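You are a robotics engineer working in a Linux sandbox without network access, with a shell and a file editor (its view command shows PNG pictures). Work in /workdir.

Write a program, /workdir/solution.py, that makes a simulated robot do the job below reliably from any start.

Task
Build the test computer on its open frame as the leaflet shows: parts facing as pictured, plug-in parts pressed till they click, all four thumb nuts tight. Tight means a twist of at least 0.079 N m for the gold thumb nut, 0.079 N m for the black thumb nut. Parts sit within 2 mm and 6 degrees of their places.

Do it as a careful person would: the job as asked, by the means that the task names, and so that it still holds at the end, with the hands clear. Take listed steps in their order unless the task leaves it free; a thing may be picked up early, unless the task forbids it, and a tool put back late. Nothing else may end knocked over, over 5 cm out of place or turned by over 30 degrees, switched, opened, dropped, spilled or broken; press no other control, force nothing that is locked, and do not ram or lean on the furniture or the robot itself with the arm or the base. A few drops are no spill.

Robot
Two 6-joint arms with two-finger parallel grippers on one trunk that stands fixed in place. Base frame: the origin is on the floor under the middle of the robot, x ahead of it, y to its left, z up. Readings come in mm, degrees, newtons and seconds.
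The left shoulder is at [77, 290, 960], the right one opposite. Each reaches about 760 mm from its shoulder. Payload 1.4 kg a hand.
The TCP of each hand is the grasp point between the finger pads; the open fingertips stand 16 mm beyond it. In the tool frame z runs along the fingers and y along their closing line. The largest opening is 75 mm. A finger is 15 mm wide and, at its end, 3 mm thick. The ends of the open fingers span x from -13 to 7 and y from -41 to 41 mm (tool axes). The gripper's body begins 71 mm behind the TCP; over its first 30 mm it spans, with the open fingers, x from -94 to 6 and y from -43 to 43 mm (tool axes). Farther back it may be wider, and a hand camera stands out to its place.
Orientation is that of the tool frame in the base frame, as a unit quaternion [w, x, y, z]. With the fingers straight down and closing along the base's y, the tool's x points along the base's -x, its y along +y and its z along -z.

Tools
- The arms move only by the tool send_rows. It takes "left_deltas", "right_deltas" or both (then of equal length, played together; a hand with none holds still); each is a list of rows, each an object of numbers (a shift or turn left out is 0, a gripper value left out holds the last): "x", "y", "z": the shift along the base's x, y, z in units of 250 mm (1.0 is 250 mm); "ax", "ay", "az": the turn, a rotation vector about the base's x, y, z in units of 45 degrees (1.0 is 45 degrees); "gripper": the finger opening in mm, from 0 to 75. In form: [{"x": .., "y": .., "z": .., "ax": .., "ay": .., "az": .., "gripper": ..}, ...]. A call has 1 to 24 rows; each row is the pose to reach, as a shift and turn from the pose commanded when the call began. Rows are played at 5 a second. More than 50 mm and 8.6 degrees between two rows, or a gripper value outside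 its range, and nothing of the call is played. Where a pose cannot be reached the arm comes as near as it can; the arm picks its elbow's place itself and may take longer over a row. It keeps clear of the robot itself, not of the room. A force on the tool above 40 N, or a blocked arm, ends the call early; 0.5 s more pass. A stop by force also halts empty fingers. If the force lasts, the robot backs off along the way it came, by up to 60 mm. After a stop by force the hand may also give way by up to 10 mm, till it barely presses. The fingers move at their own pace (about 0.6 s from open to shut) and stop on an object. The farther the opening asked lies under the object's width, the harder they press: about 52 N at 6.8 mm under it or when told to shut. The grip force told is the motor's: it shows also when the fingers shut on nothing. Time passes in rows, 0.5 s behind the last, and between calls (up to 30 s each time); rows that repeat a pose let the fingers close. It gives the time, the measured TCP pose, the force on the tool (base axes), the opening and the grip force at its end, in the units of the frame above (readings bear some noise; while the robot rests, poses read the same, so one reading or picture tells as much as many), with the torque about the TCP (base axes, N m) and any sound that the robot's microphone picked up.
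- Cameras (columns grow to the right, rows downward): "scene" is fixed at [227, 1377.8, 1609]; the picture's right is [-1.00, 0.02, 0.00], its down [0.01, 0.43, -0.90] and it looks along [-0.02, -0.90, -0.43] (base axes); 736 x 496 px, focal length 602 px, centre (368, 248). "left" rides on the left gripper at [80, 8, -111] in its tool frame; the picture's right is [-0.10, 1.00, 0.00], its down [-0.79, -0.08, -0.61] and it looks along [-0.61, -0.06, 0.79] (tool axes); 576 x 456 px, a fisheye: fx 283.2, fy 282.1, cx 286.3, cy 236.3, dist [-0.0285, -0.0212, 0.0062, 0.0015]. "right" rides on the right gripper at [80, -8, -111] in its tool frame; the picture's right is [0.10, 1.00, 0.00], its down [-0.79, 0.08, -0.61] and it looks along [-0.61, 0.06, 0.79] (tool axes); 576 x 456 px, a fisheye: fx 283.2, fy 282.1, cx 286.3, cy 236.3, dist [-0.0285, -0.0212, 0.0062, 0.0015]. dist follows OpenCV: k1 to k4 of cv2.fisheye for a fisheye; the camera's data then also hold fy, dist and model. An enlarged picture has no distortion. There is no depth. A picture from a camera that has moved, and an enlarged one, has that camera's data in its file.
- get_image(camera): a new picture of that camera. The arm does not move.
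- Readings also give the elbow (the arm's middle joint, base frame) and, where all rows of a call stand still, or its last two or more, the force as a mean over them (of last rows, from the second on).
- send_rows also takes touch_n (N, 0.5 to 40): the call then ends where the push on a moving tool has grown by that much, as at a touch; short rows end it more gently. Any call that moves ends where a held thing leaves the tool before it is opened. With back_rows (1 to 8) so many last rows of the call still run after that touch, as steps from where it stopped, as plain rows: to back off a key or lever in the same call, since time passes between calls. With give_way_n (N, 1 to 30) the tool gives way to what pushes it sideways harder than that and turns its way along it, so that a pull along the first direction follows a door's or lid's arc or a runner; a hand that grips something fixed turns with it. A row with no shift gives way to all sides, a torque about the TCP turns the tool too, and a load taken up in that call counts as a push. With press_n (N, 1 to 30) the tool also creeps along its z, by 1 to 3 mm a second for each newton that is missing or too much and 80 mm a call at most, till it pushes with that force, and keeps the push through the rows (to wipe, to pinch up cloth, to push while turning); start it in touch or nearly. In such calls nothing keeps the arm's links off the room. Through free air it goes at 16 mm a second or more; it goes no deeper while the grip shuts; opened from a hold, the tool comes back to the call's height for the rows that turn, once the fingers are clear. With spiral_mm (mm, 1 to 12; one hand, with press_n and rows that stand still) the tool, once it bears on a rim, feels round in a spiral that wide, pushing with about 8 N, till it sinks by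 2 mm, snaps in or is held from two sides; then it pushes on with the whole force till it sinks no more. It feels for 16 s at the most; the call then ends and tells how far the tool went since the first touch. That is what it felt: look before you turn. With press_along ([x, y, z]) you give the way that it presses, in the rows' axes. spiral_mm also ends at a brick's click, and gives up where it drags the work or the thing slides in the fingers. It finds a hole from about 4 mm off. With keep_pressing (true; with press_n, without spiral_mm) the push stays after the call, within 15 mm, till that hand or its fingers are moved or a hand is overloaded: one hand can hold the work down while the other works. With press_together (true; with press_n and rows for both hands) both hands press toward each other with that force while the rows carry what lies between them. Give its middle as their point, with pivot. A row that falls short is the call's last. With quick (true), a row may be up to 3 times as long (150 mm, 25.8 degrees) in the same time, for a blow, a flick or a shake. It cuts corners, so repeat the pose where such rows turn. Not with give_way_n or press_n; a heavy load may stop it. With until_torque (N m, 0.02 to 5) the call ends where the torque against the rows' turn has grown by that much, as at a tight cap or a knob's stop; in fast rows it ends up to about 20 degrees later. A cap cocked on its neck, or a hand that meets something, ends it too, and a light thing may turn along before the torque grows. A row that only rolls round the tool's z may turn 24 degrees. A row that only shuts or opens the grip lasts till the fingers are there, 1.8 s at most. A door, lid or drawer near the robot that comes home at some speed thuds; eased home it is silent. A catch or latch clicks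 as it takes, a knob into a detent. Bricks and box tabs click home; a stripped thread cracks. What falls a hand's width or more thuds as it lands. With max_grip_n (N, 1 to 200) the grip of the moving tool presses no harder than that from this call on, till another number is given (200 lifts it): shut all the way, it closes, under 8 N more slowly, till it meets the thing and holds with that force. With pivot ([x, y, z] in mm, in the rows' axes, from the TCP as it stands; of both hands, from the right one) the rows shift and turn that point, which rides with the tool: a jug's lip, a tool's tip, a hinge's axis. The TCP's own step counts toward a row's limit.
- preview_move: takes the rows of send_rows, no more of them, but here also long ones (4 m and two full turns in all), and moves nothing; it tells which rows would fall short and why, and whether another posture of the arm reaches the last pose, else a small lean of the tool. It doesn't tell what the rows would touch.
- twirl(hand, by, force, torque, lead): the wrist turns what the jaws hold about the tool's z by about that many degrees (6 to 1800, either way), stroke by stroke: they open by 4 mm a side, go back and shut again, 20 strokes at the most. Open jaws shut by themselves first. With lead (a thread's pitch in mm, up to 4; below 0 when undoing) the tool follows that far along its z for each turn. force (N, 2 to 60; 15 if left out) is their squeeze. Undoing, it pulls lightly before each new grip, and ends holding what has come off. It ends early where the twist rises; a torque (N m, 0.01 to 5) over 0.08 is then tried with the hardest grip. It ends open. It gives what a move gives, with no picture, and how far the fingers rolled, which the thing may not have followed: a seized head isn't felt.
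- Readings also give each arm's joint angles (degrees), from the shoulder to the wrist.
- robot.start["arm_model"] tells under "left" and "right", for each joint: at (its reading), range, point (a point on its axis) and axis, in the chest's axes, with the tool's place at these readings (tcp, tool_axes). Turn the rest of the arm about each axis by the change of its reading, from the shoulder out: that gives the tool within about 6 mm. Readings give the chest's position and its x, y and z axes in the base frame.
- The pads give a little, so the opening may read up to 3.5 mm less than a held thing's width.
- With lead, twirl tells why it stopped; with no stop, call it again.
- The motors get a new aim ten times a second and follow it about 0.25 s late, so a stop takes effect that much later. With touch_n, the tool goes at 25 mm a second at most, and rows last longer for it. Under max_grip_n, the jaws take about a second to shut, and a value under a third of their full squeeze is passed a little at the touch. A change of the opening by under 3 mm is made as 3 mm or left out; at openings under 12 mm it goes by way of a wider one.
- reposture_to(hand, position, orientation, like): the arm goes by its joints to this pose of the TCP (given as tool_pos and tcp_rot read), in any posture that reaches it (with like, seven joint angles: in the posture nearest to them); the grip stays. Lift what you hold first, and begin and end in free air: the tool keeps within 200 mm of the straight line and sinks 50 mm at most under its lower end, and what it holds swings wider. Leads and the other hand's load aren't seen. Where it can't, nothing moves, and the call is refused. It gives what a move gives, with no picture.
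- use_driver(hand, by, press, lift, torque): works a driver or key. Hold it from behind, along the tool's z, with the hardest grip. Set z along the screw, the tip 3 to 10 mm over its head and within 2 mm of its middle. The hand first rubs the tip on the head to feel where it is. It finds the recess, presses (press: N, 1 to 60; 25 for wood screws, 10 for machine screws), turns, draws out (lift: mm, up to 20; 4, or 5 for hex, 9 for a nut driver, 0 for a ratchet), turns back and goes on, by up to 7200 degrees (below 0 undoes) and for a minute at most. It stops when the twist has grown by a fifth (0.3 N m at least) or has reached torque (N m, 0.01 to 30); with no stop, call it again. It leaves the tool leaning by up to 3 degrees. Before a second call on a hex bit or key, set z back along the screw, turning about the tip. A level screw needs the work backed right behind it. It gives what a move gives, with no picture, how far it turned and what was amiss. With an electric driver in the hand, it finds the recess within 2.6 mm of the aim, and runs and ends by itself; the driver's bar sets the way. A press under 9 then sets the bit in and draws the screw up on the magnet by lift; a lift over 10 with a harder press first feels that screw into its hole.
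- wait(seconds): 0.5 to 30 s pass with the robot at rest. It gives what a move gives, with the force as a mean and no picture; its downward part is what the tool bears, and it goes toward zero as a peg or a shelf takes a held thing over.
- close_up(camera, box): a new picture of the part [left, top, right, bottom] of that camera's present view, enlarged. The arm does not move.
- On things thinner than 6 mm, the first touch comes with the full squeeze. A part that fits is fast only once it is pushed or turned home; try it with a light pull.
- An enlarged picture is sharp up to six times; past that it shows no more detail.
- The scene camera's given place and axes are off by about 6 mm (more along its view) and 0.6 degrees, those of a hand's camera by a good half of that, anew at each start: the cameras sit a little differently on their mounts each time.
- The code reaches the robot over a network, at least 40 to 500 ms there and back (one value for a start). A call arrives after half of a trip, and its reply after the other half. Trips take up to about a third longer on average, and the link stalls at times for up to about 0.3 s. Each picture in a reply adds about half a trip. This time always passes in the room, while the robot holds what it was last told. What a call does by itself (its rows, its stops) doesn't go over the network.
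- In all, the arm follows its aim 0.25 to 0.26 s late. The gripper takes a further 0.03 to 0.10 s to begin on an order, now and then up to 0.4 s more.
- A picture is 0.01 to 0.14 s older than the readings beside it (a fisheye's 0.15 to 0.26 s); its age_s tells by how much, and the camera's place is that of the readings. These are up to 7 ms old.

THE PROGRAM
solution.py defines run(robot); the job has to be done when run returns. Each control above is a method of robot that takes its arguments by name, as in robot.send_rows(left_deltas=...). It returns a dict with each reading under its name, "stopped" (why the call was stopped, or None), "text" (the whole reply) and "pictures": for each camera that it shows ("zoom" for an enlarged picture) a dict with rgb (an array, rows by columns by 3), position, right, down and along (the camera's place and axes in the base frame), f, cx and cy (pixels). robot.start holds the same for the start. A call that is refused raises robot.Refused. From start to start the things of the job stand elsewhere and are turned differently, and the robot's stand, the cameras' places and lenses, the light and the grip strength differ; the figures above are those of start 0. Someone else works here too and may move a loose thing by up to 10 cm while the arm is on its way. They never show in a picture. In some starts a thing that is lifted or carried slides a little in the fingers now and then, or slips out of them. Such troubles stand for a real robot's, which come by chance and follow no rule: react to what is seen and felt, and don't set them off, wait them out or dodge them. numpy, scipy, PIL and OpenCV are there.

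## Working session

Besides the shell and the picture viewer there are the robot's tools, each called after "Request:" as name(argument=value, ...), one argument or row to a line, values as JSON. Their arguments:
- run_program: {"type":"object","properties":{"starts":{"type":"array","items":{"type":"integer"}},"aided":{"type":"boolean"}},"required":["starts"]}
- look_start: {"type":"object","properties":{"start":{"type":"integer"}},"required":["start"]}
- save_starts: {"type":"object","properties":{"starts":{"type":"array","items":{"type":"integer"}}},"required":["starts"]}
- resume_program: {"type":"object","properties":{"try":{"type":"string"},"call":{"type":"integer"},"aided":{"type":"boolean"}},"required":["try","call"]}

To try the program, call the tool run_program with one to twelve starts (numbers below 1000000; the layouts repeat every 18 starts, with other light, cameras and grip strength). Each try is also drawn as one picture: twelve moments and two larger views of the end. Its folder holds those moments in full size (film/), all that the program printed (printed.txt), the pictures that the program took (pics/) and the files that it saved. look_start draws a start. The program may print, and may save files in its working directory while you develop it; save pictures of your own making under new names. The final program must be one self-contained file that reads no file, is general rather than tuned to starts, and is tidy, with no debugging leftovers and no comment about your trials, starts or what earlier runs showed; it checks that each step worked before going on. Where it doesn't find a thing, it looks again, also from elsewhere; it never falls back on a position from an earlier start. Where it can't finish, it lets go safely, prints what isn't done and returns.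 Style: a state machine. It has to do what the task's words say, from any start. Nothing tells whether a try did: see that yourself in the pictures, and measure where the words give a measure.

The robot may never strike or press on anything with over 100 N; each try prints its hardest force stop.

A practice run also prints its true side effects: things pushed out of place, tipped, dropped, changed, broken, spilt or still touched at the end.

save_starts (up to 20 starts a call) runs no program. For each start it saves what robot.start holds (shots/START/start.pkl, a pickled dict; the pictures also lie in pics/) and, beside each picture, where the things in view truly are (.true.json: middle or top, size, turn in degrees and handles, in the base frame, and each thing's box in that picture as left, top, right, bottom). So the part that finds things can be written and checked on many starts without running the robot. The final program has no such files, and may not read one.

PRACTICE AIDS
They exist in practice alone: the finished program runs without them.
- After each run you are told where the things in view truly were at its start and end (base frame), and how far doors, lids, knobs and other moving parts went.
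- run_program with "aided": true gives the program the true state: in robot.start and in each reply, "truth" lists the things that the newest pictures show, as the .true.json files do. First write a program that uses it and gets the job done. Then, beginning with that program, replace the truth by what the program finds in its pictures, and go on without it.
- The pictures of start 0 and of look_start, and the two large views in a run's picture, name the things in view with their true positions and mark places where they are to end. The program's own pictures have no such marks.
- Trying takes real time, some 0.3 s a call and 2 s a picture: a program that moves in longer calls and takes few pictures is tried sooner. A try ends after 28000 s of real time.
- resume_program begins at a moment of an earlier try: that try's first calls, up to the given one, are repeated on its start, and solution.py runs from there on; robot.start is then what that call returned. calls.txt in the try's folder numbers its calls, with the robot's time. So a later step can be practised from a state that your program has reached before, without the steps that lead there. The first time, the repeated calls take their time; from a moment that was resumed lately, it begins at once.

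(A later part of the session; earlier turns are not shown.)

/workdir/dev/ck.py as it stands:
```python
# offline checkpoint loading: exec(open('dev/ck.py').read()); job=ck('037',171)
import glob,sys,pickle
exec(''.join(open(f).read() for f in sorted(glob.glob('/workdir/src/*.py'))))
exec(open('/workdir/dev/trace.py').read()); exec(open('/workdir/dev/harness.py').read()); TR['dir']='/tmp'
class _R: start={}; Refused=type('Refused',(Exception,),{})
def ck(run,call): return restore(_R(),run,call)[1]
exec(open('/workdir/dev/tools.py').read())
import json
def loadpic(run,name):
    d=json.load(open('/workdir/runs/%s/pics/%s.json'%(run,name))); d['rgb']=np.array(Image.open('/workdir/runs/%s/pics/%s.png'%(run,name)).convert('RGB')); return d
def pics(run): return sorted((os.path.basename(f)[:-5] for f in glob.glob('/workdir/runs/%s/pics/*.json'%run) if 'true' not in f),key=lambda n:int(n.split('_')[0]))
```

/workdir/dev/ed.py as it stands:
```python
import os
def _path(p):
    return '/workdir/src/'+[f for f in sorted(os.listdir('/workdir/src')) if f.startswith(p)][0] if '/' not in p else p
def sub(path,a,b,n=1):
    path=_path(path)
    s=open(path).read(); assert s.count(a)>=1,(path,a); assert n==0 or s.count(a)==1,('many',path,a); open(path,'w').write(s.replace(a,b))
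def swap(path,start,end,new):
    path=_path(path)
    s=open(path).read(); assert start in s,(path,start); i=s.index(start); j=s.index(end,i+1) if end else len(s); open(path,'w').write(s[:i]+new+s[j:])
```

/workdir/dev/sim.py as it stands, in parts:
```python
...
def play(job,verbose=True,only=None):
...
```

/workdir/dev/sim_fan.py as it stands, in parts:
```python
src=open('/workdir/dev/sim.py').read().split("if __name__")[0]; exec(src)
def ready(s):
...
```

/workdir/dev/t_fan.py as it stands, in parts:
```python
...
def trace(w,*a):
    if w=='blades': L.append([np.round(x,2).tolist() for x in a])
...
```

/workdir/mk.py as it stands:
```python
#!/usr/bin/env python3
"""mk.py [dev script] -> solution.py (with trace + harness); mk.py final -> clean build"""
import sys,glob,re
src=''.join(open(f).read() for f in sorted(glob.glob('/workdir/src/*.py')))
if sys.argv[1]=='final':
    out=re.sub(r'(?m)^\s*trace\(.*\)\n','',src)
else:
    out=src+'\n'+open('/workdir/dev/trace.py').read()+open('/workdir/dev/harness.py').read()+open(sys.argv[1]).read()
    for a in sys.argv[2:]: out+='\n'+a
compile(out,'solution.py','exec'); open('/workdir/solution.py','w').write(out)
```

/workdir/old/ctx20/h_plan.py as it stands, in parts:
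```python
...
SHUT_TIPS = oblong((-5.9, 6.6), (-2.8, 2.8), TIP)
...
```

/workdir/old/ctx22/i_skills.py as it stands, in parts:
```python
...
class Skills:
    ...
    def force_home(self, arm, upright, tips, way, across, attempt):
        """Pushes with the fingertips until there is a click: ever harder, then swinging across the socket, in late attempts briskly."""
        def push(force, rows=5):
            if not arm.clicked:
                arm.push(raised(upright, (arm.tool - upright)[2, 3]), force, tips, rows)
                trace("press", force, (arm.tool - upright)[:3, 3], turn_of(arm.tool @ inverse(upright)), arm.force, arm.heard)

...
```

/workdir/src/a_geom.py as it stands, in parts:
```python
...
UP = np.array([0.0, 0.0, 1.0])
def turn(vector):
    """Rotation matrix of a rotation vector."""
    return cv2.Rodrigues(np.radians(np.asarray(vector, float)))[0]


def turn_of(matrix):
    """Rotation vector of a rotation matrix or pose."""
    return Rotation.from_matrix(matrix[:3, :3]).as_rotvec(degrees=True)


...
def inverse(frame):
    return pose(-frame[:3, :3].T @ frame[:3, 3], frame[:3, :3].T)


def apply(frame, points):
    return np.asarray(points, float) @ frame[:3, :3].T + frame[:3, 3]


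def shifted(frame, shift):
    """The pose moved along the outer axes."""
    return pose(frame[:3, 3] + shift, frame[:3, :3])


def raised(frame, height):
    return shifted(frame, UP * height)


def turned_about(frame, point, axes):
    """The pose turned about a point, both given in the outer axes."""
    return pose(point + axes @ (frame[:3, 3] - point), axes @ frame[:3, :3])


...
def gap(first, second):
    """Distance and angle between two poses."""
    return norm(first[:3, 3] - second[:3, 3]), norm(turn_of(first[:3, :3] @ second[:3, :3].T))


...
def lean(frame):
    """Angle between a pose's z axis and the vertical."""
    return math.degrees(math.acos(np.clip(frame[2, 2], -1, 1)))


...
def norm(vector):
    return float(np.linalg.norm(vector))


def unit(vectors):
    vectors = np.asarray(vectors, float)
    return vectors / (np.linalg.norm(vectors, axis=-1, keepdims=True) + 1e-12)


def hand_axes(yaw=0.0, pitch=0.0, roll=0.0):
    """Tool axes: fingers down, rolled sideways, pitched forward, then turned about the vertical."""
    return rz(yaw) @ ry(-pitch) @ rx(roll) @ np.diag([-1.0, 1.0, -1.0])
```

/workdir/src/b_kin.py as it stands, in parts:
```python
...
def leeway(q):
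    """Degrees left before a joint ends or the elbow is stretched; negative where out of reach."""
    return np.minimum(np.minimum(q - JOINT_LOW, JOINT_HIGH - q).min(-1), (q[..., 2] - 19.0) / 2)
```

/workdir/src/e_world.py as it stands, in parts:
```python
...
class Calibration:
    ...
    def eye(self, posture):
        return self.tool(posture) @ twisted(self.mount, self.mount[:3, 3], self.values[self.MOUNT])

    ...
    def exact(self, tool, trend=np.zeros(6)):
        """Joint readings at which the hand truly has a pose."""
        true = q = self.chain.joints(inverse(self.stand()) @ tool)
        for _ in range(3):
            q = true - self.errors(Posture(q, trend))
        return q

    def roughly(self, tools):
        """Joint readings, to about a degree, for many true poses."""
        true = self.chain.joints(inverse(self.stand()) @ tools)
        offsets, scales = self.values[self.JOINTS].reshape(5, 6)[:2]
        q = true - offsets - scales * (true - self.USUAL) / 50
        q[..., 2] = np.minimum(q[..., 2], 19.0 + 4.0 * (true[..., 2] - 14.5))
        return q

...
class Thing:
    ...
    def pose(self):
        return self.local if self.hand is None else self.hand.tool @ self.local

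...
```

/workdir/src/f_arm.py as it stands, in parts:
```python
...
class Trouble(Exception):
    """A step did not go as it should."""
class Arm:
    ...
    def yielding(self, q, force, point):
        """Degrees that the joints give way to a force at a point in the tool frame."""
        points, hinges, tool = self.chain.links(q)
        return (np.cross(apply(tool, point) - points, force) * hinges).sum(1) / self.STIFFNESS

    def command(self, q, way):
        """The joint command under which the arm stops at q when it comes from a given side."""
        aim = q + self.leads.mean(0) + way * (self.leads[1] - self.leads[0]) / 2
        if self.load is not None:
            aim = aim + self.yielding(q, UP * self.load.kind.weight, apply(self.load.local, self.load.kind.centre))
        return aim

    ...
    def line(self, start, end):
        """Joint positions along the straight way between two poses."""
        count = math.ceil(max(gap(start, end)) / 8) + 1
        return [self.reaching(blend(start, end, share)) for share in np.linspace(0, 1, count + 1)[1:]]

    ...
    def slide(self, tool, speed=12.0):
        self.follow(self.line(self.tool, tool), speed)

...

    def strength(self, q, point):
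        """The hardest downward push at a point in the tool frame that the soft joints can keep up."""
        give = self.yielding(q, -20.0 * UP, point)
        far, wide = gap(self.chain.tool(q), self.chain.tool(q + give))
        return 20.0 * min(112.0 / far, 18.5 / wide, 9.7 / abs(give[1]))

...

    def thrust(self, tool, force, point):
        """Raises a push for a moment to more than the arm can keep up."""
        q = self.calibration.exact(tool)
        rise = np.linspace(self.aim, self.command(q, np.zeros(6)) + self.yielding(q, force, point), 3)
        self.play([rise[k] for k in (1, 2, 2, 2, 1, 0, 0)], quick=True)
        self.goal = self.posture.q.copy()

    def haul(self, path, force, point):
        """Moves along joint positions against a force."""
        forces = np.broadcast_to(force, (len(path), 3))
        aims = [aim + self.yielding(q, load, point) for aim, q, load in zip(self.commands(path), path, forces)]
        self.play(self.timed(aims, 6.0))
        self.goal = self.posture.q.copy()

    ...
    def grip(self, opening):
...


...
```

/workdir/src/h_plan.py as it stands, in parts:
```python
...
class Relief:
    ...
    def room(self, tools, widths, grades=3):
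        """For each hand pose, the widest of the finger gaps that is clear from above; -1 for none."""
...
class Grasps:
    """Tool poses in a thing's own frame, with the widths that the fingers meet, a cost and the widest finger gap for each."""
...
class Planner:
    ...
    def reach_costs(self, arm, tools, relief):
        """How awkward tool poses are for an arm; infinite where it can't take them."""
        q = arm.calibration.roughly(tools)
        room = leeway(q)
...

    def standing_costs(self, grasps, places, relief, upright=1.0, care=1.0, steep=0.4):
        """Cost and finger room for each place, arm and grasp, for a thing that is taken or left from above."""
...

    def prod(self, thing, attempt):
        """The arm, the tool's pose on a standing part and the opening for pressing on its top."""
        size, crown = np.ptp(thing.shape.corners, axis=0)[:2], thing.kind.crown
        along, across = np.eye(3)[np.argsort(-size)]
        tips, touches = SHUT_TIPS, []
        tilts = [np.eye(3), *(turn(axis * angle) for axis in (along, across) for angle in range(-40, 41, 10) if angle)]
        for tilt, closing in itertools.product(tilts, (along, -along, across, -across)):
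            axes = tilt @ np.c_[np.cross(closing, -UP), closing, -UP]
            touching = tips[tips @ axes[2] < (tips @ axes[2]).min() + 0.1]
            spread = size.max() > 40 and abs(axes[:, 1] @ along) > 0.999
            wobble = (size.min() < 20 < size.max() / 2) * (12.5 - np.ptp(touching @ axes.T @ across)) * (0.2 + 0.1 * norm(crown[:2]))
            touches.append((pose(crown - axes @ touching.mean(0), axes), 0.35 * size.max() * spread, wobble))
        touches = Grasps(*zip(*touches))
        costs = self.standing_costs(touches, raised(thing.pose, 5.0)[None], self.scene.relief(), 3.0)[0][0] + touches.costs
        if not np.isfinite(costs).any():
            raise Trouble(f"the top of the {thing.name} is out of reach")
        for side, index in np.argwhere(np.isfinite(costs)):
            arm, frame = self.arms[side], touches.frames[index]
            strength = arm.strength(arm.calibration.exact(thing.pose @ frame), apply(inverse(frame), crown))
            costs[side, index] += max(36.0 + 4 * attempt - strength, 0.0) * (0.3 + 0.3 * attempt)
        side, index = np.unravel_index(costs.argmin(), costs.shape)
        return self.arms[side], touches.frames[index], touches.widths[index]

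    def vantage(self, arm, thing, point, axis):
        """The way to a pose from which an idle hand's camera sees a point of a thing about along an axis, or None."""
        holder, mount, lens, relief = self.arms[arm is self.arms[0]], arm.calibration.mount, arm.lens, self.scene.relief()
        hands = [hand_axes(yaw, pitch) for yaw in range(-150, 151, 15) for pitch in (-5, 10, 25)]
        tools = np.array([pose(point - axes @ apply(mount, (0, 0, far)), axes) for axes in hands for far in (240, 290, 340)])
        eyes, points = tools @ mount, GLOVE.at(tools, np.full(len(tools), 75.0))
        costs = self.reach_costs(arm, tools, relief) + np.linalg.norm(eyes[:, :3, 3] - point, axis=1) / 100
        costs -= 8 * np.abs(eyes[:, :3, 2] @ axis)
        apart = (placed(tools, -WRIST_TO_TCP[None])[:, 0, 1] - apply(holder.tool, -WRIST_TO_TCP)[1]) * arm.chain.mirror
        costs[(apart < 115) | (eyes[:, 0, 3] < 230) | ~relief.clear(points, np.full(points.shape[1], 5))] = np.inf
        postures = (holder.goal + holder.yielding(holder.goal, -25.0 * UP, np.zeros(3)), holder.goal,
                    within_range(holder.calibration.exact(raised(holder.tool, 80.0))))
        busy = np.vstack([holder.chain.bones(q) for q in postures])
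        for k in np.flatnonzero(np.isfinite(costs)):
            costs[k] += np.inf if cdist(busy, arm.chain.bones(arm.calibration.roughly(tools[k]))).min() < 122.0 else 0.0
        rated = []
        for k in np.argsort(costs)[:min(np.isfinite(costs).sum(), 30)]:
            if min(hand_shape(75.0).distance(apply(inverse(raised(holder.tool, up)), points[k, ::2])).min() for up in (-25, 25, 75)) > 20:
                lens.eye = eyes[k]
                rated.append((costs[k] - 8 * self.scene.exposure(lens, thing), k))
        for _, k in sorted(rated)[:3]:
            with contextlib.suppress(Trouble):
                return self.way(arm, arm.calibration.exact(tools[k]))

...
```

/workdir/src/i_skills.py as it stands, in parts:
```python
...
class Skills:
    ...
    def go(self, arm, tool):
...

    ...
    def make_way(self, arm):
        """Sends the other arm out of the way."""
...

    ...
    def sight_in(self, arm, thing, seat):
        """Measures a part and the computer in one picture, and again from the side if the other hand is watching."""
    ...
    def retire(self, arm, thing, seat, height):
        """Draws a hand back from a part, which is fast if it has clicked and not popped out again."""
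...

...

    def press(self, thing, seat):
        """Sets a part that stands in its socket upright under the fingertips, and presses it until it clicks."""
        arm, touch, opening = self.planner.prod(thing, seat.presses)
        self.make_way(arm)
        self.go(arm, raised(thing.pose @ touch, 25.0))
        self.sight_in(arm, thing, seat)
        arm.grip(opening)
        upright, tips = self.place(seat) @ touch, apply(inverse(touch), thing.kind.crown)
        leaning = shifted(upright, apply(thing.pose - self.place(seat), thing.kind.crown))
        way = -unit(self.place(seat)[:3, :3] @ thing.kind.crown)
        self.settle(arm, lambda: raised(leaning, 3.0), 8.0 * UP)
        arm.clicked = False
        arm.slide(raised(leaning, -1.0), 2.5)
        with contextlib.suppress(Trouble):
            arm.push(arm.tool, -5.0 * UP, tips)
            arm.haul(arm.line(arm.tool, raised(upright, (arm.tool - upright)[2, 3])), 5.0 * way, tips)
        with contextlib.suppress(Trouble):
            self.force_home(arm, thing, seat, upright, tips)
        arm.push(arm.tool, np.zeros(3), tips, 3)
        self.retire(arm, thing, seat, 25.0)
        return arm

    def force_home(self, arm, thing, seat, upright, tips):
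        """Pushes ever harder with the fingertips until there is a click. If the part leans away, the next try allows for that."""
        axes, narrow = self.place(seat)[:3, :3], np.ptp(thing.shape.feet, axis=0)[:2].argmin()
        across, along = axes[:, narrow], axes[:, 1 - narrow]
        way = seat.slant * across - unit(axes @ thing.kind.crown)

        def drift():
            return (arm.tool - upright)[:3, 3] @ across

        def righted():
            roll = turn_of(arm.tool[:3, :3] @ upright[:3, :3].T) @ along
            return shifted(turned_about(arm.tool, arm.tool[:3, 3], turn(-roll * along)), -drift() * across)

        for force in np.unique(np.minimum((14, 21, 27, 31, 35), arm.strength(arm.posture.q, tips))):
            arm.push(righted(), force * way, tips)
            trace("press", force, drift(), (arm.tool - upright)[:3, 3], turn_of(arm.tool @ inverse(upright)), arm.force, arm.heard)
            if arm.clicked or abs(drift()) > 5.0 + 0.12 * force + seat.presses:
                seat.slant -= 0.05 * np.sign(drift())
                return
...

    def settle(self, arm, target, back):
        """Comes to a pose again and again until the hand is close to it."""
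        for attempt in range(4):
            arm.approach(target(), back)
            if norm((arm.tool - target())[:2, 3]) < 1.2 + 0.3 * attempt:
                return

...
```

```bash
cd /workdir && cat > /tmp/t1.py <<'E'
exec(open('/workdir/dev/ck.py').read())
np.set_printoptions(precision=1,suppress=True,linewidth=170)
job=ck('058_start63',269)
thing,seat=job.thing,job.goal
K=job.skills; P=job.planner
place=K.place(seat); crown=thing.kind.crown
arm=job.arms[0]
print(arm.side,arm.calibration.values[:12])
pt=apply(place,crown)
out=unit((pt-arm.chain.base)*[1,1,0]); axis=np.cross(out,UP)
for tilt in (0,5,10,15,20,25,30):
  for yaw in (-115,-95,-60,0,60,85,95):
    axes=turn(axis*tilt)@hand_axes(yaw,0)
    tool=pose(pt-axes@(0,0,16),axes)
    q=arm.calibration.exact(tool)
    if q[2]<15: continue
    print(tilt,yaw,'q',q,'lee %.1f'%leeway(q),'str %.1f'%arm.strength(q,np.array([0,0,16.])),'y45',arm.yielding(q,-45*UP,np.array([0,0,16.])), axes[:,1])
E
export OMP_NUM_THREADS=1; python3 /tmp/t1.py; sed -n 50,84p src/b_kin.py
```

```text
left [-1.7  5.3 -1.4 -0.  -1.4 -0.3 -0.3  0.7  0.1  1.4  0.3  1.4]
15 85 q [ 20.9  65.   38.   60.2  88.2 104.9] lee 9.5 str 15.8 y45 [ 0.  18.6 10.9 21.8 11.9 -3.1] [-1.   0.1 -0.2]
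15 95 q [ 21.2  61.8  44.6  56.8  88.3 115.2] lee 2.8 str 15.2 y45 [ 0.  18.6 11.1 23.7 11.1 -2.8] [-1.  -0.1 -0.2]
20 -115 q [ 30.1  62.1  44.   51.9  90.9 -86.5] lee 12.5 str 15.1 y45 [  0.   18.6  11.1  24.  -11.2   4.2] [ 0.9 -0.4  0.3]
20 -95 q [ 29.6  70.2  26.9  60.9  90.7 -66.9] lee 4.0 str 16.3 y45 [  0.   18.6  10.6  20.5 -10.2   4. ] [ 0.9 -0.1  0.3]
20 60 q [20.6 63.5 41.2 53.4 87.8 79.7] lee 11.1 str 15.5 y45 [ 0.  18.6 11.  22.6 12.  -4.2] [-0.8  0.5 -0.3]
20 85 q [ 20.8  56.9  55.3  45.9  87.9 104.9] lee 13.1 str 14.2 y45 [ 0.  18.6 11.4 27.2 11.8 -4. ] [-0.9  0.1 -0.3]
20 95 q [ 21.1  55.   59.5  43.6  88.  115.2] lee 2.8 str 13.8 y45 [ 0.  18.6 11.6 29.  11.1 -3.7] [-0.9 -0.1 -0.3]
25 -115 q [ 30.2  55.2  59.   38.8  91.4 -86.5] lee 20.0 str 13.7 y45 [  0.   18.6  11.6  29.2 -11.1   5.1] [ 0.8 -0.4  0.4]
25 -95 q [ 29.8  59.3  49.9  43.9  91.2 -66.9] lee 15.4 str 14.6 y45 [  0.   18.6  11.3  25.9 -10.2   4.8] [ 0.9 -0.1  0.4]
25 -60 q [ 27.9  67.7  31.5  53.7  90.5 -33.5] lee 6.3 str 16.2 y45 [ 0.  18.7 10.8 21.6 -5.9  2.9] [0.8 0.5 0.2]
25 0 q [23.4 70.2 26.2 56.5 88.6 22.4] lee 3.6 str 16.6 y45 [ 0.  18.6 10.6 20.6  4.9 -2.2] [ 0.   1.  -0.2]
25 60 q [20.5 56.1 57.2 39.8 87.5 79.8] lee 19.1 str 14.0 y45 [ 0.  18.6 11.5 27.9 11.8 -5.1] [-0.8  0.5 -0.4]
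25 85 q [ 20.6  51.8  67.2  34.1  87.5 105. ] lee 13.0 str 13.0 y45 [ 0.  18.6 11.9 32.3 11.6 -4.8] [-0.9  0.1 -0.4]
25 95 q [ 21.   50.3  70.6  32.2  87.6 115.3] lee 2.7 str 12.7 y45 [ 0.  18.6 12.  34.  10.9 -4.5] [-0.9 -0.1 -0.4]
30 -115 q [ 30.4  50.6  70.1  27.3  91.9 -86.5] lee 25.6 str 12.6 y45 [  0.   18.6  12.   34.2 -10.9   6. ] [ 0.8 -0.4  0.5]
30 -95 q [ 29.9  53.4  63.1  31.5  91.7 -66.9] lee 22.1 str 13.3 y45 [  0.   18.6  11.8  31.  -10.    5.6] [ 0.9 -0.   0.5]
30 -60 q [ 28.   58.   52.   37.9  90.8 -33.5] lee 16.5 str 14.5 y45 [ 0.  18.7 11.5 27.  -5.8  3.4] [0.8 0.5 0.3]
30 0 q [23.3 59.  49.9 39.1 88.5 22.4] lee 15.4 str 14.8 y45 [ 0.  18.6 11.4 26.1  4.7 -2.5] [ 0.1  1.  -0.2]
30 60 q [20.4 51.2 68.7 28.2 87.1 79.9] lee 24.9 str 12.9 y45 [ 0.  18.6 11.9 32.9 11.5 -6. ] [-0.7  0.4 -0.5]
30 85 q [ 20.5  48.1  76.8  23.2  87.1 105.1] lee 12.9 str 12.1 y45 [ 0.  18.6 12.2 37.1 11.3 -5.7] [-0.9  0.  -0.5]
30 95 q [ 20.9  47.   79.7  21.4  87.3 115.4] lee 2.6 str 11.8 y45 [ 0.  18.6 12.3 38.8 10.6 -5.2] [-0.9 -0.1 -0.4]
        rows = axes @ FLANGE.T
        forward, side = cos * rows[..., 0, :] + sin * rows[..., 1, :], cos * rows[..., 1, :] - sin * rows[..., 0, :]
        pitch = np.arctan2(-rows[..., 2, 0], forward[..., 0])
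        bend = np.arcsin(np.clip(side[..., 0], -1, 1))
        roll = np.arctan2(-side[..., 2], side[..., 1])
        ahead = np.hypot(wrist[..., 0], wrist[..., 1]) - 20.0 - WRIST_LINK * np.cos(pitch)
        above = wrist[..., 2] + WRIST_LINK * np.sin(pitch)
        reach, fore = np.hypot(ahead, above), math.hypot(FOREARM[0], FOREARM[2])
        inner = np.arccos(np.clip((UPPER_ARM ** 2 + reach ** 2 - fore ** 2) / (2 * UPPER_ARM * reach), -1, 1))
        crook = np.arccos(np.clip((reach ** 2 - UPPER_ARM ** 2 - fore ** 2) / (2 * UPPER_ARM * fore), -1, 1))
        second = np.arctan2(ahead, above) - inner
        third = crook + math.atan2(FOREARM[2], FOREARM[0]) - np.maximum(reach / (UPPER_ARM + fore) - 1, 0)
        fourth = wrap(pitch + np.pi / 2 - second - third, 2 * np.pi)
        return np.degrees(np.stack([-m * azimuth, second, third, fourth, np.pi / 2 + m * bend, -m * roll], -1))

    def motors(self, tools, q):
        """The middles of the housings that stand out round the wrist, for one or many tool poses and their joint angles."""
        azimuth, pitch = np.radians(-self.mirror * q[..., 0]), np.radians(q[..., 1:4].sum(-1) - 90)
        level = np.stack([np.cos(azimuth), np.sin(azimuth), 0 * azimuth], -1)
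        cos, sin = np.cos(pitch)[..., None], np.sin(pitch)[..., None]
        along, outward = cos * level - sin * UP, sin * level + cos * UP
        wrist = tools[..., :3, 3] - tools[..., :3, :3] @ WRIST_TO_TCP
        return np.stack([wrist + 52.0 * outward, wrist + 88.0 * outward, wrist - WRIST_LINK * along], -2)

    def bones(self, q):
        """Points along the middles of the forearm, the wrist, its motor and the hand."""
        points, _, tool = self.links(q)
        wrist = points[4]
        ends = (points[2:4], (points[3], wrist), (wrist, self.motors(tool, q)[1]), (wrist, wrist + 100.0 * tool[:3, 2]))
        return np.vstack([np.linspace(first, last, 8) for first, last in ends])


def leeway(q):
    """Degrees left before a joint ends or the elbow is stretched; negative where out of reach."""
    return np.minimum(np.minimum(q - JOINT_LOW, JOINT_HIGH - q).min(-1), (q[..., 2] - 19.0) / 2)
```

```bash
cd /workdir && mkdir -p old/ctx24 && cp src/*.py old/ctx24/ && cat > /tmp/t1.py <<'E'
exec(open('/workdir/dev/ck.py').read())
np.set_printoptions(precision=1,suppress=True,linewidth=170)
job=ck('058_start63',269)
thing,seat=job.thing,job.goal
K=job.skills; P=job.planner
crown=thing.kind.crown; arm=job.arms[0]
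along,across=np.eye(3)[:2]
relief=job.scene.relief()
print(thing.pose, lean(thing.pose))
for ang in (-40,-30,-20,-10,0,10,20,30,40):
  for closing in (along,-along,across,-across):
    axes=turn(along*ang)@np.c_[np.cross(closing,-UP),closing,-UP]
    tips=SHUT_TIPS; touching=tips[tips@axes[2]<(tips@axes[2]).min()+0.1]
    f=pose(crown-axes@touching.mean(0),axes)
    tool=(raised(thing.pose,5.0)@f)[None]
    q=arm.calibration.roughly(tool)
    if q[0,2]<15: continue
    print(ang,closing,q[0],P.reach_costs(arm,tool,relief),arm.calibration.leeway(np.array([raised(tool[0],25.)])),relief.room(tool,np.array([0.])),relief.room(tool,np.array([50.])))
E
export OMP_NUM_THREADS=1; python3 /tmp/t1.py; sed -n 18,130p src/h_plan.py; grep -n "crown" src/*.py | cut -c1-220
```

```text
[[ -0.1   1.    0.1 582.7]
 [ -1.   -0.1   0.   53.3]
 [  0.   -0.1   1.  764.8]
 [  0.    0.    0.    1. ]] 6.787835900722562
20 [1. 0. 0.] [  27.6   63.1   42.4   60.8   93.2 -159. ] [inf] [-41.] [2] [2]
30 [1. 0. 0.] [  28.9   52.1   67.8   37.3   97.5 -158.6] [inf] [-40.6] [2] [2]
30 [0. 1. 0.] [ 31.5  74.7  20.   62.8  98.4 -66.1] [inf] [-3.] [1] [2]
30 [-0. -1. -0.] [ 22.7  56.4  56.4  43.7  95.3 105.8] [1.2] [12.2] [1] [2]
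40 [1. 0. 0.] [  30.2   46.8   83.8   17.4  102.  -159. ] [inf] [-41.1] [2] [2]
40 [-1. -0. -0.] [ 26.7  61.8  44.4  41.2 100.2  18.1] [2.3] [9.7] [2] [2]
40 [0. 1. 0.] [ 32.9  57.2  58.7  32.7 103.3 -66.5] [0.7] [18.2] [1] [2]
40 [-0. -1. -0.] [ 23.7  47.9  76.9  22.2  98.7 105.6] [1.1] [12.5] [1] [2]
    return points[spaced(points, range(len(points)), step / 2, len(points))]


class Glove:
    """Points on a shut hand, with the way each moves as it opens and the extra margin that it needs."""

    def __init__(self):
        groups = []
        for side in (1, -1):
            for k, (first, second) in enumerate(zip(FINGER_LEVELS, FINGER_LEVELS[1:])):
                for face in (2, 3):
                    corners = [(x, side * ring[face], ring[0]) for ring, xs in ((first, (first[1], 6.6)), (second, (6.6, second[1])))
                               for x in xs]
                    groups.append((sheet(corners, 5.0 + 5 * k), side, k * (face - 2)))
            groups.append((sheet([(x, side * 25, z) for x, z in ((-94, -52), (7, -52), (7, -66), (-94, -66))], 14), side, 2))
        groups += [(skin(solid, 20.0), 0, 3) for solid in hand_body()]
        self.points = np.vstack([points for points, _, _ in groups])
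        self.sides = np.concatenate([np.full(len(points), side) for points, side, _ in groups])
        self.extras = np.concatenate([np.full(len(points), extra) for points, _, extra in groups])
        self.few = np.unique(np.r_[ConvexHull(self.points + np.outer(self.sides, (0, 15, 0))).vertices])
        self.basis = np.c_[self.points, np.ones(len(self.points)), self.sides / 2].T.astype(np.float32)

    def at(self, tools, openings, chosen=slice(None)):
        frames = np.concatenate([tools[:, :3], tools[:, :3, 1:2] * openings[:, None, None]], 2, dtype=np.float32)
        basis = self.basis[:, chosen]
        return (frames.reshape(-1, 5) @ basis).reshape(len(tools), 3, basis.shape[1]).swapaxes(1, 2)


GLOVE = Glove()


class Relief:
    """The heights of a scene on a millimetre grid, widened by growing margins."""

    CORNER, SIZE = np.array([150, -750]), np.array([850, 1500])
    WIDER, HIGHER = (1, 3, 5, 8, 12, 17), np.array([0.6, 1.0, 1.2, 4.0, 8.0, 12.0])
    GAPS = np.array([2.7, 4.7, 6.7])

    def __init__(self, things, base=None):
        self.plain = np.full(self.SIZE, BENCH_TOP - 200, np.float32) if base is None else base.plain.copy()
        for shape, frame in things:
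            for solid in shape.solids:
                self.stamp(solid, frame)

    def maps(self):
        maps, heights = [], self.plain
        for step in range(1, self.WIDER[-1] + 1):
            heights = cv2.dilate(heights, cv2.getStructuringElement(cv2.MORPH_RECT if step % 2 else cv2.MORPH_CROSS, (3, 3)))
            if step in self.WIDER:
                maps.append(heights + np.float32(self.HIGHER[len(maps)]))
        return np.stack(maps)

    def stamp(self, solid, frame):
        corners = apply(frame, solid.corners)[:, :2] - self.CORNER
        low, high = (np.clip(limit, 0, self.SIZE).astype(int) for limit in (corners.min(0), corners.max(0) + 2))
        normals = solid.normals @ frame[:3, :3].T
        offsets = solid.offsets + normals @ frame[:3, 3] + 0.5 * np.hypot(normals[:, 0], normals[:, 1])
        x, y = (np.arange(a, b) + corner for a, b, corner in zip(low, high, self.CORNER))
        rise = np.where(np.abs(normals[:, 2]) < 1e-5, 1e-5, normals[:, 2])
        bounds = (offsets - np.multiply.outer(x, normals[:, 0])[:, None] - np.multiply.outer(y, normals[:, 1])) / rise
        top, bottom = bounds[..., rise > 0].min(-1), bounds[..., rise < 0].max(-1)
        patch = self.plain[low[0]:high[0], low[1]:high[1]]
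        np.maximum(patch, np.where(top >= bottom, top, -np.inf), out=patch)

    @classmethod
    def cells(cls, points):
        x, y = (np.clip(points[..., k] + float(0.5 - cls.CORNER[k]), 0, float(cls.SIZE[k] - 1)).astype(np.int32) for k in (0, 1))
        return x * int(cls.SIZE[1]) + y

    def spaces(self, low, high):
        """For each cell, the distance to the nearest one whose height over the bench lies outside a range."""
        inside = (self.plain > BENCH_TOP + low) & (self.plain < BENCH_TOP + high)
        return cv2.distanceTransform(inside.astype(np.uint8), cv2.DIST_L2, 5)

    def heights(self, points):
        return self.plain.take(self.cells(points))

    def lowered(self, kind, frames, ray):
        """Poses moved along a ray until they touch the ground."""
        frames, points = frames.copy(), placed(frames, kind.skin)
        for way in (ray / ray[2], ray / ray[2], UP):
            shifts = np.outer((self.heights(points) - points[..., 2]).max(1), way)
            frames[:, :3, 3] += shifts
            points += shifts[:, None]
        return frames

    def clear(self, points, margins):
        layers = np.minimum(margins, len(self.WIDER) - 1).astype(np.int32) * self.plain.size
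        return (points[..., 2] >= self.maps.take(self.cells(points) + layers)).all(-1)

    def under(self, motors):
        """Whether it stays below the wrist's housings."""
        points = motors[..., None, :] + np.array([(16, 0, -23), (-16, 0, -23), (0, 16, -23), (0, -16, -23)])
        return (points[..., 2] >= self.maps[-1].take(self.cells(points))).all((-1, -2))

    def room(self, tools, widths, grades=3):
        """For each hand pose, the widest of the finger gaps that is clear from above; -1 for none."""
        room, left = np.full(len(tools), -1), np.arange(len(tools))
        for grade, finger_gap in enumerate(self.GAPS[:grades]):
            for chosen in (GLOVE.few, slice(None)):
                fits = [self.clear(GLOVE.at(tools[part], np.minimum(widths[part] + 2 * finger_gap, 75), chosen),
                                   GLOVE.extras[chosen] + grade) for part in np.array_split(left, len(left) // 300 + 1)]
                left = left[np.concatenate(fits)]
            room[left] = grade
        return room


# --------------------------------------------------------------------- grasps

STAND_OFF = 55.0


src/d_parts.py:27:    def __init__(self, shape, colours, weight, pinches=(), repeats=1, centre=None, rests=None, crown=(0, 0), bored=False):
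src/d_parts.py:32:        above = np.array([(*crown, 150.0)]) + [(x, y, 0) for x in (-3, 0, 3) for y in (-3, 0, 3)]
src/d_parts.py:33:        self.crown = np.array([*crown, 150 - min(150, *(shape.cast(point, -UP[None])[0][0] for point in above))])
src/d_parts.py:113:        "card": Kind(card_model(), ((128, 60, 62), BLACK), 1.5, card, crown=(0, 9.5)),
src/h_plan.py:415:        size, crown = np.ptp(thing.shape.corners, axis=0)[:2], thing.kind.crown
src/h_plan.py:423:            wobble = (size.min() < 20 < size.max() / 2) * (12.5 - np.ptp(touching @ axes.T @ across)) * (0.2 + 0.1 * norm(crown[:2]))
src/h_plan.py:424:            touches.append((pose(crown - axes @ touching.mean(0), axes), 0.35 * size.max() * spread, wobble))
src/h_plan.py:431:            strength = arm.strength(arm.calibration.exact(thing.pose @ frame), apply(inverse(frame), crown))
src/i_skills.py:605:        upright, tips = self.place(seat) @ touch, apply(inverse(touch), thing.kind.crown)
src/i_skills.py:606:        leaning = shifted(upright, apply(thing.pose - self.place(seat), thing.kind.crown))
src/i_skills.py:607:        way = -unit(self.place(seat)[:3, :3] @ thing.kind.crown)
src/i_skills.py:624:        way = seat.slant * across - unit(axes @ thing.kind.crown)
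```

```bash
cd /workdir && cat > /tmp/e.py <<'E'
exec(open('/workdir/dev/ed.py').read())
swap('h_plan','    def prod(self, thing, attempt):','    def vantage(','''    def prod(self, thing, place, attempt):
        """For pressing on top of a part that stands in a place: the arm, its pose on the part, the opening and the point of touch."""
        size, crown = np.ptp(thing.shape.corners, axis=0)[:2], thing.kind.crown
        along, across = np.eye(3)[np.argsort(-size)]
        touches, points = [], []
        tilts = [np.eye(3), *(turn(axis * angle) for axis in (along, across) for angle in range(-40, 41, 5) if angle)]
        for tilt, closing in itertools.product(tilts, (along, -along, across, -across)):
            axes = tilt @ np.c_[np.cross(closing, -UP), closing, -UP]
            touching = SHUT_TIPS[SHUT_TIPS @ axes[2] < (SHUT_TIPS @ axes[2]).min() + 0.1]
            spread = size.max() > 40 and abs(axes[:, 1] @ along) > 0.999
            narrowing = (size.min() < 20 < size.max() / 2) * (12.5 - np.ptp(touching @ axes.T @ across))
            points.append(crown - 0.45 * narrowing * np.sign(crown @ across) * across)
            touches.append((pose(points[-1] - axes @ touching.mean(0), axes), 0.35 * size.max() * spread,
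                            narrowing * (0.2 + 0.1 * norm(crown[:2]))))
        touches, met = Grasps(*zip(*touches)), shifted(place, apply(thing.pose - place, crown))
        costs = self.standing_costs(touches, raised(met, 5.0)[None], self.scene.relief(), 3.0)[0][0] + touches.costs
        if not np.isfinite(costs).any():
            raise Trouble(f"the top of the {thing.name} is out of reach")
        for side, index in np.argwhere(np.isfinite(costs)):
            arm, frame = self.arms[side], touches.frames[index]
            strength = arm.strength(arm.calibration.exact(place @ frame), apply(inverse(frame), points[index]))
            costs[side, index] += max(36.0 + 4 * attempt - strength, 0.0) * (0.3 + 0.3 * attempt)
        side, index = np.unravel_index(costs.argmin(), costs.shape)
        return self.arms[side], touches.frames[index], touches.widths[index], points[index]

''')
swap('i_skills','    def press(self, thing, seat):','    def settle(','''    def press(self, thing, seat):
        """Sets a part that stands in its socket upright under the fingertips, and presses it until it clicks."""
        arm, touch, opening, point = self.planner.prod(thing, self.place(seat), seat.presses)

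        def leaning():
            return shifted(self.place(seat) @ touch, apply(thing.pose - self.place(seat), point))

        self.make_way(arm)
        self.go(arm, raised(leaning(), 25.0))
        self.sight_in(arm, thing, seat)
        arm.grip(opening)
        upright, tips, way = self.place(seat) @ touch, apply(inverse(touch), point), -unit(self.place(seat)[:3, :3] @ point)
        self.settle(arm, lambda: raised(leaning(), 3.0), 8.0 * UP)
        arm.clicked = False
        arm.slide(raised(leaning(), -1.0), 2.5)
        with contextlib.suppress(Trouble):
            arm.push(arm.tool, -5.0 * UP, tips)
            arm.haul(arm.line(arm.tool, raised(upright, (arm.tool - upright)[2, 3])), 5.0 * way, tips)
        with contextlib.suppress(Trouble):
            self.force_home(arm, thing, seat, upright, tips, way)
        arm.push(arm.tool, np.zeros(3), tips, 3)
        self.retire(arm, thing, seat, 25.0)
        return arm

    def force_home(self, arm, thing, seat, upright, tips, way):
        """Pushes ever harder with the fingertips until there is a click. If the part leans away, the next try allows for that."""
        axes, narrow = self.place(seat)[:3, :3], np.ptp(thing.shape.feet, axis=0)[:2].argmin()
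        across, along = axes[:, narrow], axes[:, 1 - narrow]
        way = way + seat.slant * across

        def drift():
            return (arm.tool - upright)[:3, 3] @ across

        def righted():
            roll = turn_of(arm.tool[:3, :3] @ upright[:3, :3].T) @ along
            return shifted(turned_about(arm.tool, arm.tool[:3, 3], turn(-roll * along)), -drift() * across)

        for force in np.unique(np.minimum((14, 21, 27, 31, 35), arm.strength(arm.posture.q, tips, way))):
            with contextlib.suppress(Trouble):
                arm.push(righted(), force * way, tips)
            trace("press", force, drift(), (arm.tool - upright)[:3, 3], turn_of(arm.tool @ inverse(upright)), arm.force, arm.heard)
            if arm.clicked or abs(drift()) > 5.0 + 0.12 * force + seat.presses:
                seat.slant -= 0.05 * np.sign(drift())
                return
            if arm.reply["stopped"] or arm.force @ way > -2.0:
                break
        arm.thrust(righted(), min(44.0 + 6.0 * seat.presses, 58.0) * (way + (0, 0, 0.06, -0.06)[seat.presses % 4] * along), tips)

''')
swap('f_arm','    def strength(self, q, point):','    def push(','''    def strength(self, q, point, way=-UP):
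        """The hardest push at a point in the tool frame that the soft joints can keep up."""
        give = self.yielding(q, 20.0 * way, point)
        far, wide = gap(self.chain.tool(q), self.chain.tool(q + give))
        return 20.0 * min(112.0 / far, 18.5 / wide, 9.7 / abs(give[1]))

''')
swap('f_arm','    def thrust(self, tool, force, point):','    def haul(','''    def thrust(self, tool, force, point):
        """Raises a push for a moment to more than the arm can keep up."""
        q = self.calibration.exact(tool)
        top = self.command(q, np.zeros(6)) + self.yielding(q, force, point)
        far, wide = gap(self.chain.tool(self.aim), self.chain.tool(top))
        rise = np.linspace(self.aim, top, math.ceil(max(far / 130, wide / 23)) + 1)
        self.play([*rise[1:], top, top, *rise[-2::-1], self.aim], quick=True)
        self.goal = self.posture.q.copy()

''')
E
python3 /tmp/e.py; grep -n "prod(" src/*.py dev/*.py | cut -c1-200; sed -n 436,455p src/i_skills.py
```

```text
src/c_vision.py:350:        step = math.sqrt(np.prod(np.maximum(high - low, 1))) / across
src/c_vision.py:390:        areas = len(hits) / len(grid) * size.prod() / len(some) / np.maximum(shape.normals[face[some]] @ way, 0.25)
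src/h_plan.py:413:    def prod(self, thing, place, attempt):
src/i_skills.py:600:        arm, touch, opening, point = self.planner.prod(thing, self.place(seat), seat.presses)
dev/sim.py:75:                    try: a,g,o=K.planner.prod(th,0); out.append('prod '+desc(a,th.pose@g)+'o%d=%.0fN'%(o,a.strength(a.calibration.exact(th.pose@g),(0,0,TIP))))
dev/t_twin.py:17:    area=np.prod(np.ptp(px,axis=0))/8100*view.grain(thing.middle)**2

    def sight_in(self, arm, thing, seat):
        """Measures a part and the computer in one picture, and again from the side if the other hand is watching."""
        scene, found, seen = self.scene, False, False
        for k, eye in enumerate([arm, self.other(arm)][:1 + self.other(arm).watching] + [arm]):
            if eye is arm and k and found and seen:
                break
            points = apply(thing.pose, thing.shape.corners)
            points = np.vstack([points[points[:, 2] < points[:, 2].min() + 70], self.place(seat)[:3, 3]])
            wide = eye is arm and (thing.shape.radius > 100 or k and not found)
            view = scene.picture(eye) if wide else scene.zoom(eye, points, 22.0 + 12.0 * (eye is arm and k > 0))
            found |= scene.measure(eye, view, scene.computer, STANDING, NUDGED)
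            changes = (STANDING, TOPPLED) if thing.hand is None else (SLIDING if eye is arm else UNSURE, SLIPPED)
            seen |= scene.measure(eye, view, thing, *changes)
        if not found:
            scene.computer.forget()
            raise Trouble("the computer is not where it was")
        return seen

    def call_witness(self, thing):
```

```bash
cd /workdir && cat > /tmp/e.py <<'E'
exec(open('/workdir/dev/ed.py').read())
swap('i_skills','        for force in np.unique(np.minimum((14, 21, 27, 31, 35)','    def settle(','''        with contextlib.suppress(Trouble):
            for force in np.unique(np.minimum((14, 21, 27, 31, 35), arm.strength(arm.posture.q, tips, way))):
                arm.push(righted(), force * way, tips)
                trace("press", force, drift(), (arm.tool - upright)[:3, 3], turn_of(arm.tool @ inverse(upright)), arm.force, arm.heard)
                if arm.clicked or abs(drift()) > 5.0 + 0.12 * force + seat.presses:
                    seat.slant -= 0.05 * np.sign(drift())
                    return
        if not arm.clicked:
            arm.thrust(righted(), min(44.0 + 6.0 * seat.presses, 58.0) * (way + (0, 0, 0.06, -0.06)[seat.presses % 4] * along), tips)

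''')
s=open('/workdir/dev/sim.py').read()
s=s.replace("a,g,o=K.planner.prod(th,0)","a,g,o,_=K.planner.prod(th,th.pose,0)"); open('/workdir/dev/sim.py','w').write(s)
E
python3 /tmp/e.py; sed -n 102,120p src/i_skills.py; cat > /tmp/t1.py <<'E'
exec(open('/workdir/dev/ck.py').read())
np.set_printoptions(precision=2,suppress=True,linewidth=170)
for run,call in (('058_start63',269),('058_start69',234)):
  job=ck(run,call)
  thing,seat=job.thing,job.goal
  K=job.skills
  for att in (0,2,5):
    t0=time.time()
    arm,touch,opening,pt=job.planner.prod(thing,K.place(seat),att)
    up=K.place(seat)@touch; tips=apply(inverse(touch),pt); way=-unit(K.place(seat)[:3,:3]@pt)
    q=arm.calibration.exact(up)
    y=arm.yielding(q,50*way,tips)
    print(att,arm.side,opening,'z',up[:3,2],'y',up[:3,1],'pt',pt,'q',q,'strength %.1f'%arm.strength(q,tips,way),'y50',y,gap(arm.chain.tool(q),arm.chain.tool(q+y)),arm.chain.tool(q+y)[:3,3],time.time()-t0)
E
export OMP_NUM_THREADS=1; python3 /tmp/t1.py
```

```text
    def travel(self, arm, q):
        arm.watching = False
        if self.scene.bench.local is None or not arm.oriented:
            arm.follow([q])
        else:
            arm.follow(self.planner.way(arm, q), 40.0 if arm.load is None else 30.0 if arm.load.shape.radius > 20 else 16.0)

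    def go(self, arm, tool):
        self.travel(arm, within_range(arm.calibration.exact(tool)))

    def park(self, arm):
        if np.abs(arm.goal - arm.resting).max() > 1.0:
            self.travel(arm, arm.resting)

    def make_way(self, arm):
        """Sends the other arm out of the way."""
        self.park(self.other(arm))

    def look_from(self, arm, outlook, first=False):
0 left 0.0 z [ 0.33 -0.03 -0.94] y [-0.94  0.08 -0.34] pt [ 0.    3.88 66.  ] q [ 23.16  57.05  53.36  49.    95.39 106.16] strength 13.6 y50 [ 0.47 20.73 13.14 32.95  5.77 -5.38] (339.7020253449134, 68.05001335270245) [329.04 171.1  676.2 ] 0.22549748420715332
2 left 0.0 z [ 0.33 -0.03 -0.94] y [-0.94  0.08 -0.34] pt [ 0.    3.88 66.  ] q [ 23.16  57.05  53.36  49.    95.39 106.16] strength 13.6 y50 [ 0.47 20.73 13.14 32.95  5.77 -5.38] (339.7020253449134, 68.05001335270245) [329.04 171.1  676.2 ] 0.09030914306640625
5 left 0.0 z [ 0.33 -0.03 -0.94] y [-0.94  0.08 -0.34] pt [ 0.    3.88 66.  ] q [ 23.16  57.05  53.36  49.    95.39 106.16] strength 13.6 y50 [ 0.47 20.73 13.14 32.95  5.77 -5.38] (339.7020253449134, 68.05001335270245) [329.04 171.1  676.2 ] 0.089935302734375
0 left 50.11999999999999 z [-0. -0. -1.] y [ 1.   0.1 -0. ] pt [ 0.   9.5 66. ] q [ 26.25  39.96  82.22  62.3   88.17 -55.81] strength 38.6 y50 [  1.77  12.56   6.04 -17.94 -15.13  -0.91] (128.78756533801712, 15.219021541343919) [393.65 107.33 728.12] 0.2694225311279297
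2 left 50.11999999999999 z [-0. -0. -1.] y [ 1.   0.1 -0. ] pt [ 0.   9.5 66. ] q [ 26.25  39.96  82.22  62.3   88.17 -55.81] strength 38.6 y50 [  1.77  12.56   6.04 -17.94 -15.13  -0.91] (128.78756533801712, 15.219021541343919) [393.65 107.33 728.12] 0.17691874504089355
5 left 50.11999999999999 z [-0. -0. -1.] y [ 1.   0.1 -0. ] pt [ 0.   9.5 66. ] q [ 26.25  39.96  82.22  62.3   88.17 -55.81] strength 38.6 y50 [  1.77  12.56   6.04 -17.94 -15.13  -0.91] (128.78756533801712, 15.219021541343919) [393.65 107.33 728.12] 0.1757512092590332
```

```bash
cd /workdir && cat > /tmp/e.py <<'E'
exec(open('/workdir/dev/ed.py').read())
sub('h_plan','costs[side, index] += max(36.0 + 4 * attempt - strength, 0.0) * (0.3 + 0.3 * attempt)','costs[side, index] += max((36.0 + 4 * attempt) / strength - 1.0, 0.0) * 9.0 * (1 + attempt)')
E
python3 /tmp/e.py; export OMP_NUM_THREADS=1; python3 /tmp/t1.py; cat dev/go.py
```

```text
0 left 0.0 z [ 0.33 -0.03 -0.94] y [-0.94  0.08 -0.34] pt [ 0.    3.88 66.  ] q [ 23.16  57.05  53.36  49.    95.39 106.16] strength 13.6 y50 [ 0.47 20.73 13.14 32.95  5.77 -5.38] (339.7020253449134, 68.05001335270245) [329.04 171.1  676.2 ] 0.23347210884094238
2 left 0.0 z [ 0.33 -0.03 -0.94] y [-0.94  0.08 -0.34] pt [ 0.    3.88 66.  ] q [ 23.16  57.05  53.36  49.    95.39 106.16] strength 13.6 y50 [ 0.47 20.73 13.14 32.95  5.77 -5.38] (339.7020253449134, 68.05001335270245) [329.04 171.1  676.2 ] 0.09259986877441406
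5 left 0.0 z [ 0.33 -0.03 -0.94] y [-0.94  0.08 -0.34] pt [ 0.    3.88 66.  ] q [ 23.16  57.05  53.36  49.    95.39 106.16] strength 13.6 y50 [ 0.47 20.73 13.14 32.95  5.77 -5.38] (339.7020253449134, 68.05001335270245) [329.04 171.1  676.2 ] 0.09060239791870117
0 left 50.11999999999999 z [-0. -0. -1.] y [ 1.   0.1 -0. ] pt [ 0.   9.5 66. ] q [ 26.25  39.96  82.22  62.3   88.17 -55.81] strength 38.6 y50 [  1.77  12.56   6.04 -17.94 -15.13  -0.91] (128.78756533801712, 15.219021541343919) [393.65 107.33 728.12] 0.280350923538208
2 left 50.11999999999999 z [-0. -0. -1.] y [ 1.   0.1 -0. ] pt [ 0.   9.5 66. ] q [ 26.25  39.96  82.22  62.3   88.17 -55.81] strength 38.6 y50 [  1.77  12.56   6.04 -17.94 -15.13  -0.91] (128.78756533801712, 15.219021541343919) [393.65 107.33 728.12] 0.18271589279174805
5 left 50.11999999999999 z [-0. -0. -1.] y [ 1.   0.1 -0. ] pt [ 0.   9.5 66. ] q [ 26.25  39.96  82.22  62.3   88.17 -55.81] strength 38.6 y50 [  1.77  12.56   6.04 -17.94 -15.13  -0.91] (128.78756533801712, 15.219021541343919) [393.65 107.33 728.12] 0.18285393714904785
OPT={}
import re
def start_number():
    m=re.search(r'start(\d+)',os.getcwd()); print('cwd',os.getcwd()); return int(m.group(1)) if m else -1
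DROPS={}; RNG=np.random.default_rng(5); JOB=[None]
_carry=Skills.carry_to
def _carry_to(K,arm,thing,seat):
    if thing.name not in DROPS: return _carry(K,arm,thing,seat)
    if DROPS[thing.name]>0:
        DROPS[thing.name]-=1; K.make_way(arm)
        q=within_range(arm.calibration.exact(K.place(seat)@pose((0,0,seat.rim+16))@inverse(thing.local)))
        rows=arm.timed(arm.commands(K.planner.way(arm,q)),30.); k=RNG.integers(1,max(2,int(.6*len(rows))))
        arm.play(rows[:k]); p=thing.middle
        arm.play(rows[k:k+2]+rows[k+1:k+2],min(75.,arm.opening+14)); arm.goal=arm.posture.q.copy()
        raise Trouble('DROP %s at %s'%(thing.name,p.round()))
    if not OPT.get('only') or thing.name=='mainboard': return _carry(K,arm,thing,seat)
    job=JOB[0]; print('RECOVERED',thing.name); job.steps[:]=[s for s in job.steps if s.name!=thing.name]
    job.troubles,job.searches,job.coaxings,job.shunned=-1,0,0,[]
    K.lay_down(arm); raise Trouble('next')
Skills.carry_to=_carry_to
ALL={'mainboard':1,'gold nut':2,'processor':2,'contact frame':2,'heat sink':2,'black nut':1,'power module':1,'memory':2,'cooler':1,'fan':1,'button':1,'drive':2,'card':2}
def run(robot):
    start_number()
    if 'at' in OPT:
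        robot,job=restore(robot,*(which(robot,OPT['at']) if isinstance(OPT['at'],list) else OPT['at'])); fresh(job)
        if 'state' in OPT: job.state=OPT['state']
        if 'prep' in OPT: OPT['prep'](job)
    else:
        robot=Proxy(robot); job=Job(robot)
    JOB[0]=job
    if 'per' in OPT:
        job.advance(); OPT.update(OPT['per'](job.scene.bench.pose[:2,3],job.scene.computer))
    DROPS.update(OPT.get('drops',{}))
    drive(robot,job,until=OPT.get('until'),stop_on_trouble=OPT.get('stop',False),skip=OPT.get('skip',()),patience=OPT.get('patience',99),cap=OPT.get('cap',5400))
```

```bash
cd /workdir && ./mk.py dev/go.py "OPT.update(at=('058_start63',255),patience=4,cap=900,stop=True,skip=[n for n in ALL if n not in ('mainboard','card')])"
```

```text
(no output)
```

Request:
resume_program(
  try="058_start63",
  call=255,
)

```text
start 63: the program ran to its end; ended at 553 s after 18 calls; force stops 0; side effects: none; picture: runs/059_start63/film.png
truly, at the start (base frame, mm): open test frame middle [605.0, 68.0, 756.0], turned -170.0 degrees; bare mainboard middle [613.0, 293.0, 776.0], turned -90.0 degrees; desktop processor middle [465.0, 355.0, 758.0], turned -90.0 degrees; contact frame middle [477.0, 257.0, 759.0], turned -90.0 degrees; gold thumb nut middle [412.0, 437.0, 747.0], turned -103.0 degrees; black thumb nut middle [565.0, 429.0, 747.0], turned 11.0 degrees; purple memory module middle [449.0, -210.0, 760.0], turned -90.0 degrees; gold thumb nut middle [408.0, -77.0, 747.0], turned -28.0 degrees; black thumb nut middle [402.0, -146.0, 747.0], turned 163.0 degrees; purple memory module middle [490.0, -210.0, 760.0], turned -90.0 degrees; chipset heat sink middle [431.0, -5.0, 749.0], turned -138.0 degrees; start button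 module middle [423.0, 52.0, 748.0], turned 74.0 degrees; plug-in power module middle [470.0, -327.0, 763.0], turned -90.0 degrees; tower cooler middle [705.0, -130.0, 770.0], turned 50.0 degrees; cooler fan middle [712.0, -278.0, 756.0], turned -9.0 degrees; slim graphics card middle [615.0, -330.0, 783.0], turned -90.0 degrees
truly, at the end (base frame, mm): open test frame middle [496.0, 72.0, 756.0], turned 175.0 degrees; bare mainboard middle [516.0, 70.0, 777.0], turned 175.0 degrees; desktop processor middle [465.0, 355.0, 758.0], turned -90.0 degrees; contact frame middle [477.0, 257.0, 759.0], turned -90.0 degrees; gold thumb nut middle [412.0, 437.0, 747.0], turned -103.0 degrees; black thumb nut middle [565.0, 429.0, 747.0], turned 11.0 degrees; purple memory module middle [449.0, -210.0, 760.0], turned -90.0 degrees; gold thumb nut middle [408.0, -77.0, 747.0], turned -28.0 degrees; black thumb nut middle [402.0, -146.0, 747.0], turned 163.0 degrees; purple memory module middle [490.0, -210.0, 760.0], turned -90.0 degrees; chipset heat sink middle [447.0, 424.0, 749.0], turned 90.0 degrees; start button module middle [496.0, -96.0, 750.0], turned -180.0 degrees; plug-in power module middle [470.0, -327.0, 763.0], turned -90.0 degrees; tower cooler middle [705.0, -130.0, 770.0], turned 50.0 degrees; cooler fan middle [712.0, -278.0, 756.0], turned -9.0 degrees; slim graphics card middle [598.0, 47.0, 804.0], turned 175.0 degrees
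cwd /workdir/runs/059_start63
== checkpoint 255 press card t=0 real=0
091 meas frame         ok  q0.67 s0.68 c0.66 n401 su0.7 tw[ 0.6  0.7  0.1  0.1 -0.  -0. ] @[488.8  78.2 740.2]
092 meas card          ok  q0.50 s0.63 c0.40 n572 su1.7 tw[ 0.1 -0.4  0.2  0.1  0.2  0.2] @[582.6  52.7 765.4]
press 13.43 0.26 [ 0.3   0.74 -3.52] [-0.09  0.06  0.09] [ 0.7 -0.5 11. ] 
   #266 send_rows ['heard: snap'] stopped in row 4 (left hand): the arm was blocked (hand on something outside); the commanded pose is now the measured one []
== checkpoint 269 check card t=546 real=42
swinging [-0.06 -0.23  0.47 -0.35 -0.17 -0.12]
093 meas frame         ok  q0.69 s0.69 c0.68 n395 su1.8 tw[-1.1 -1.2  0.3 -0.2  0.1 -0.2] @[487.2  76.3 740.4]
094 meas card          ok  q0.54 s0.65 c0.44 n525 su1.1 tw[ 0.2 -0.3  0.7  0.4 -0.2  0.1] @[583.   53.1 763.4]
inspect [-0.01  0.37] 0.26 0.87
== checkpoint 272 accept card t=547 real=46
== checkpoint 272 finish card t=547 real=46
END calls 273 t 553.0 real 50 cpu 3
```

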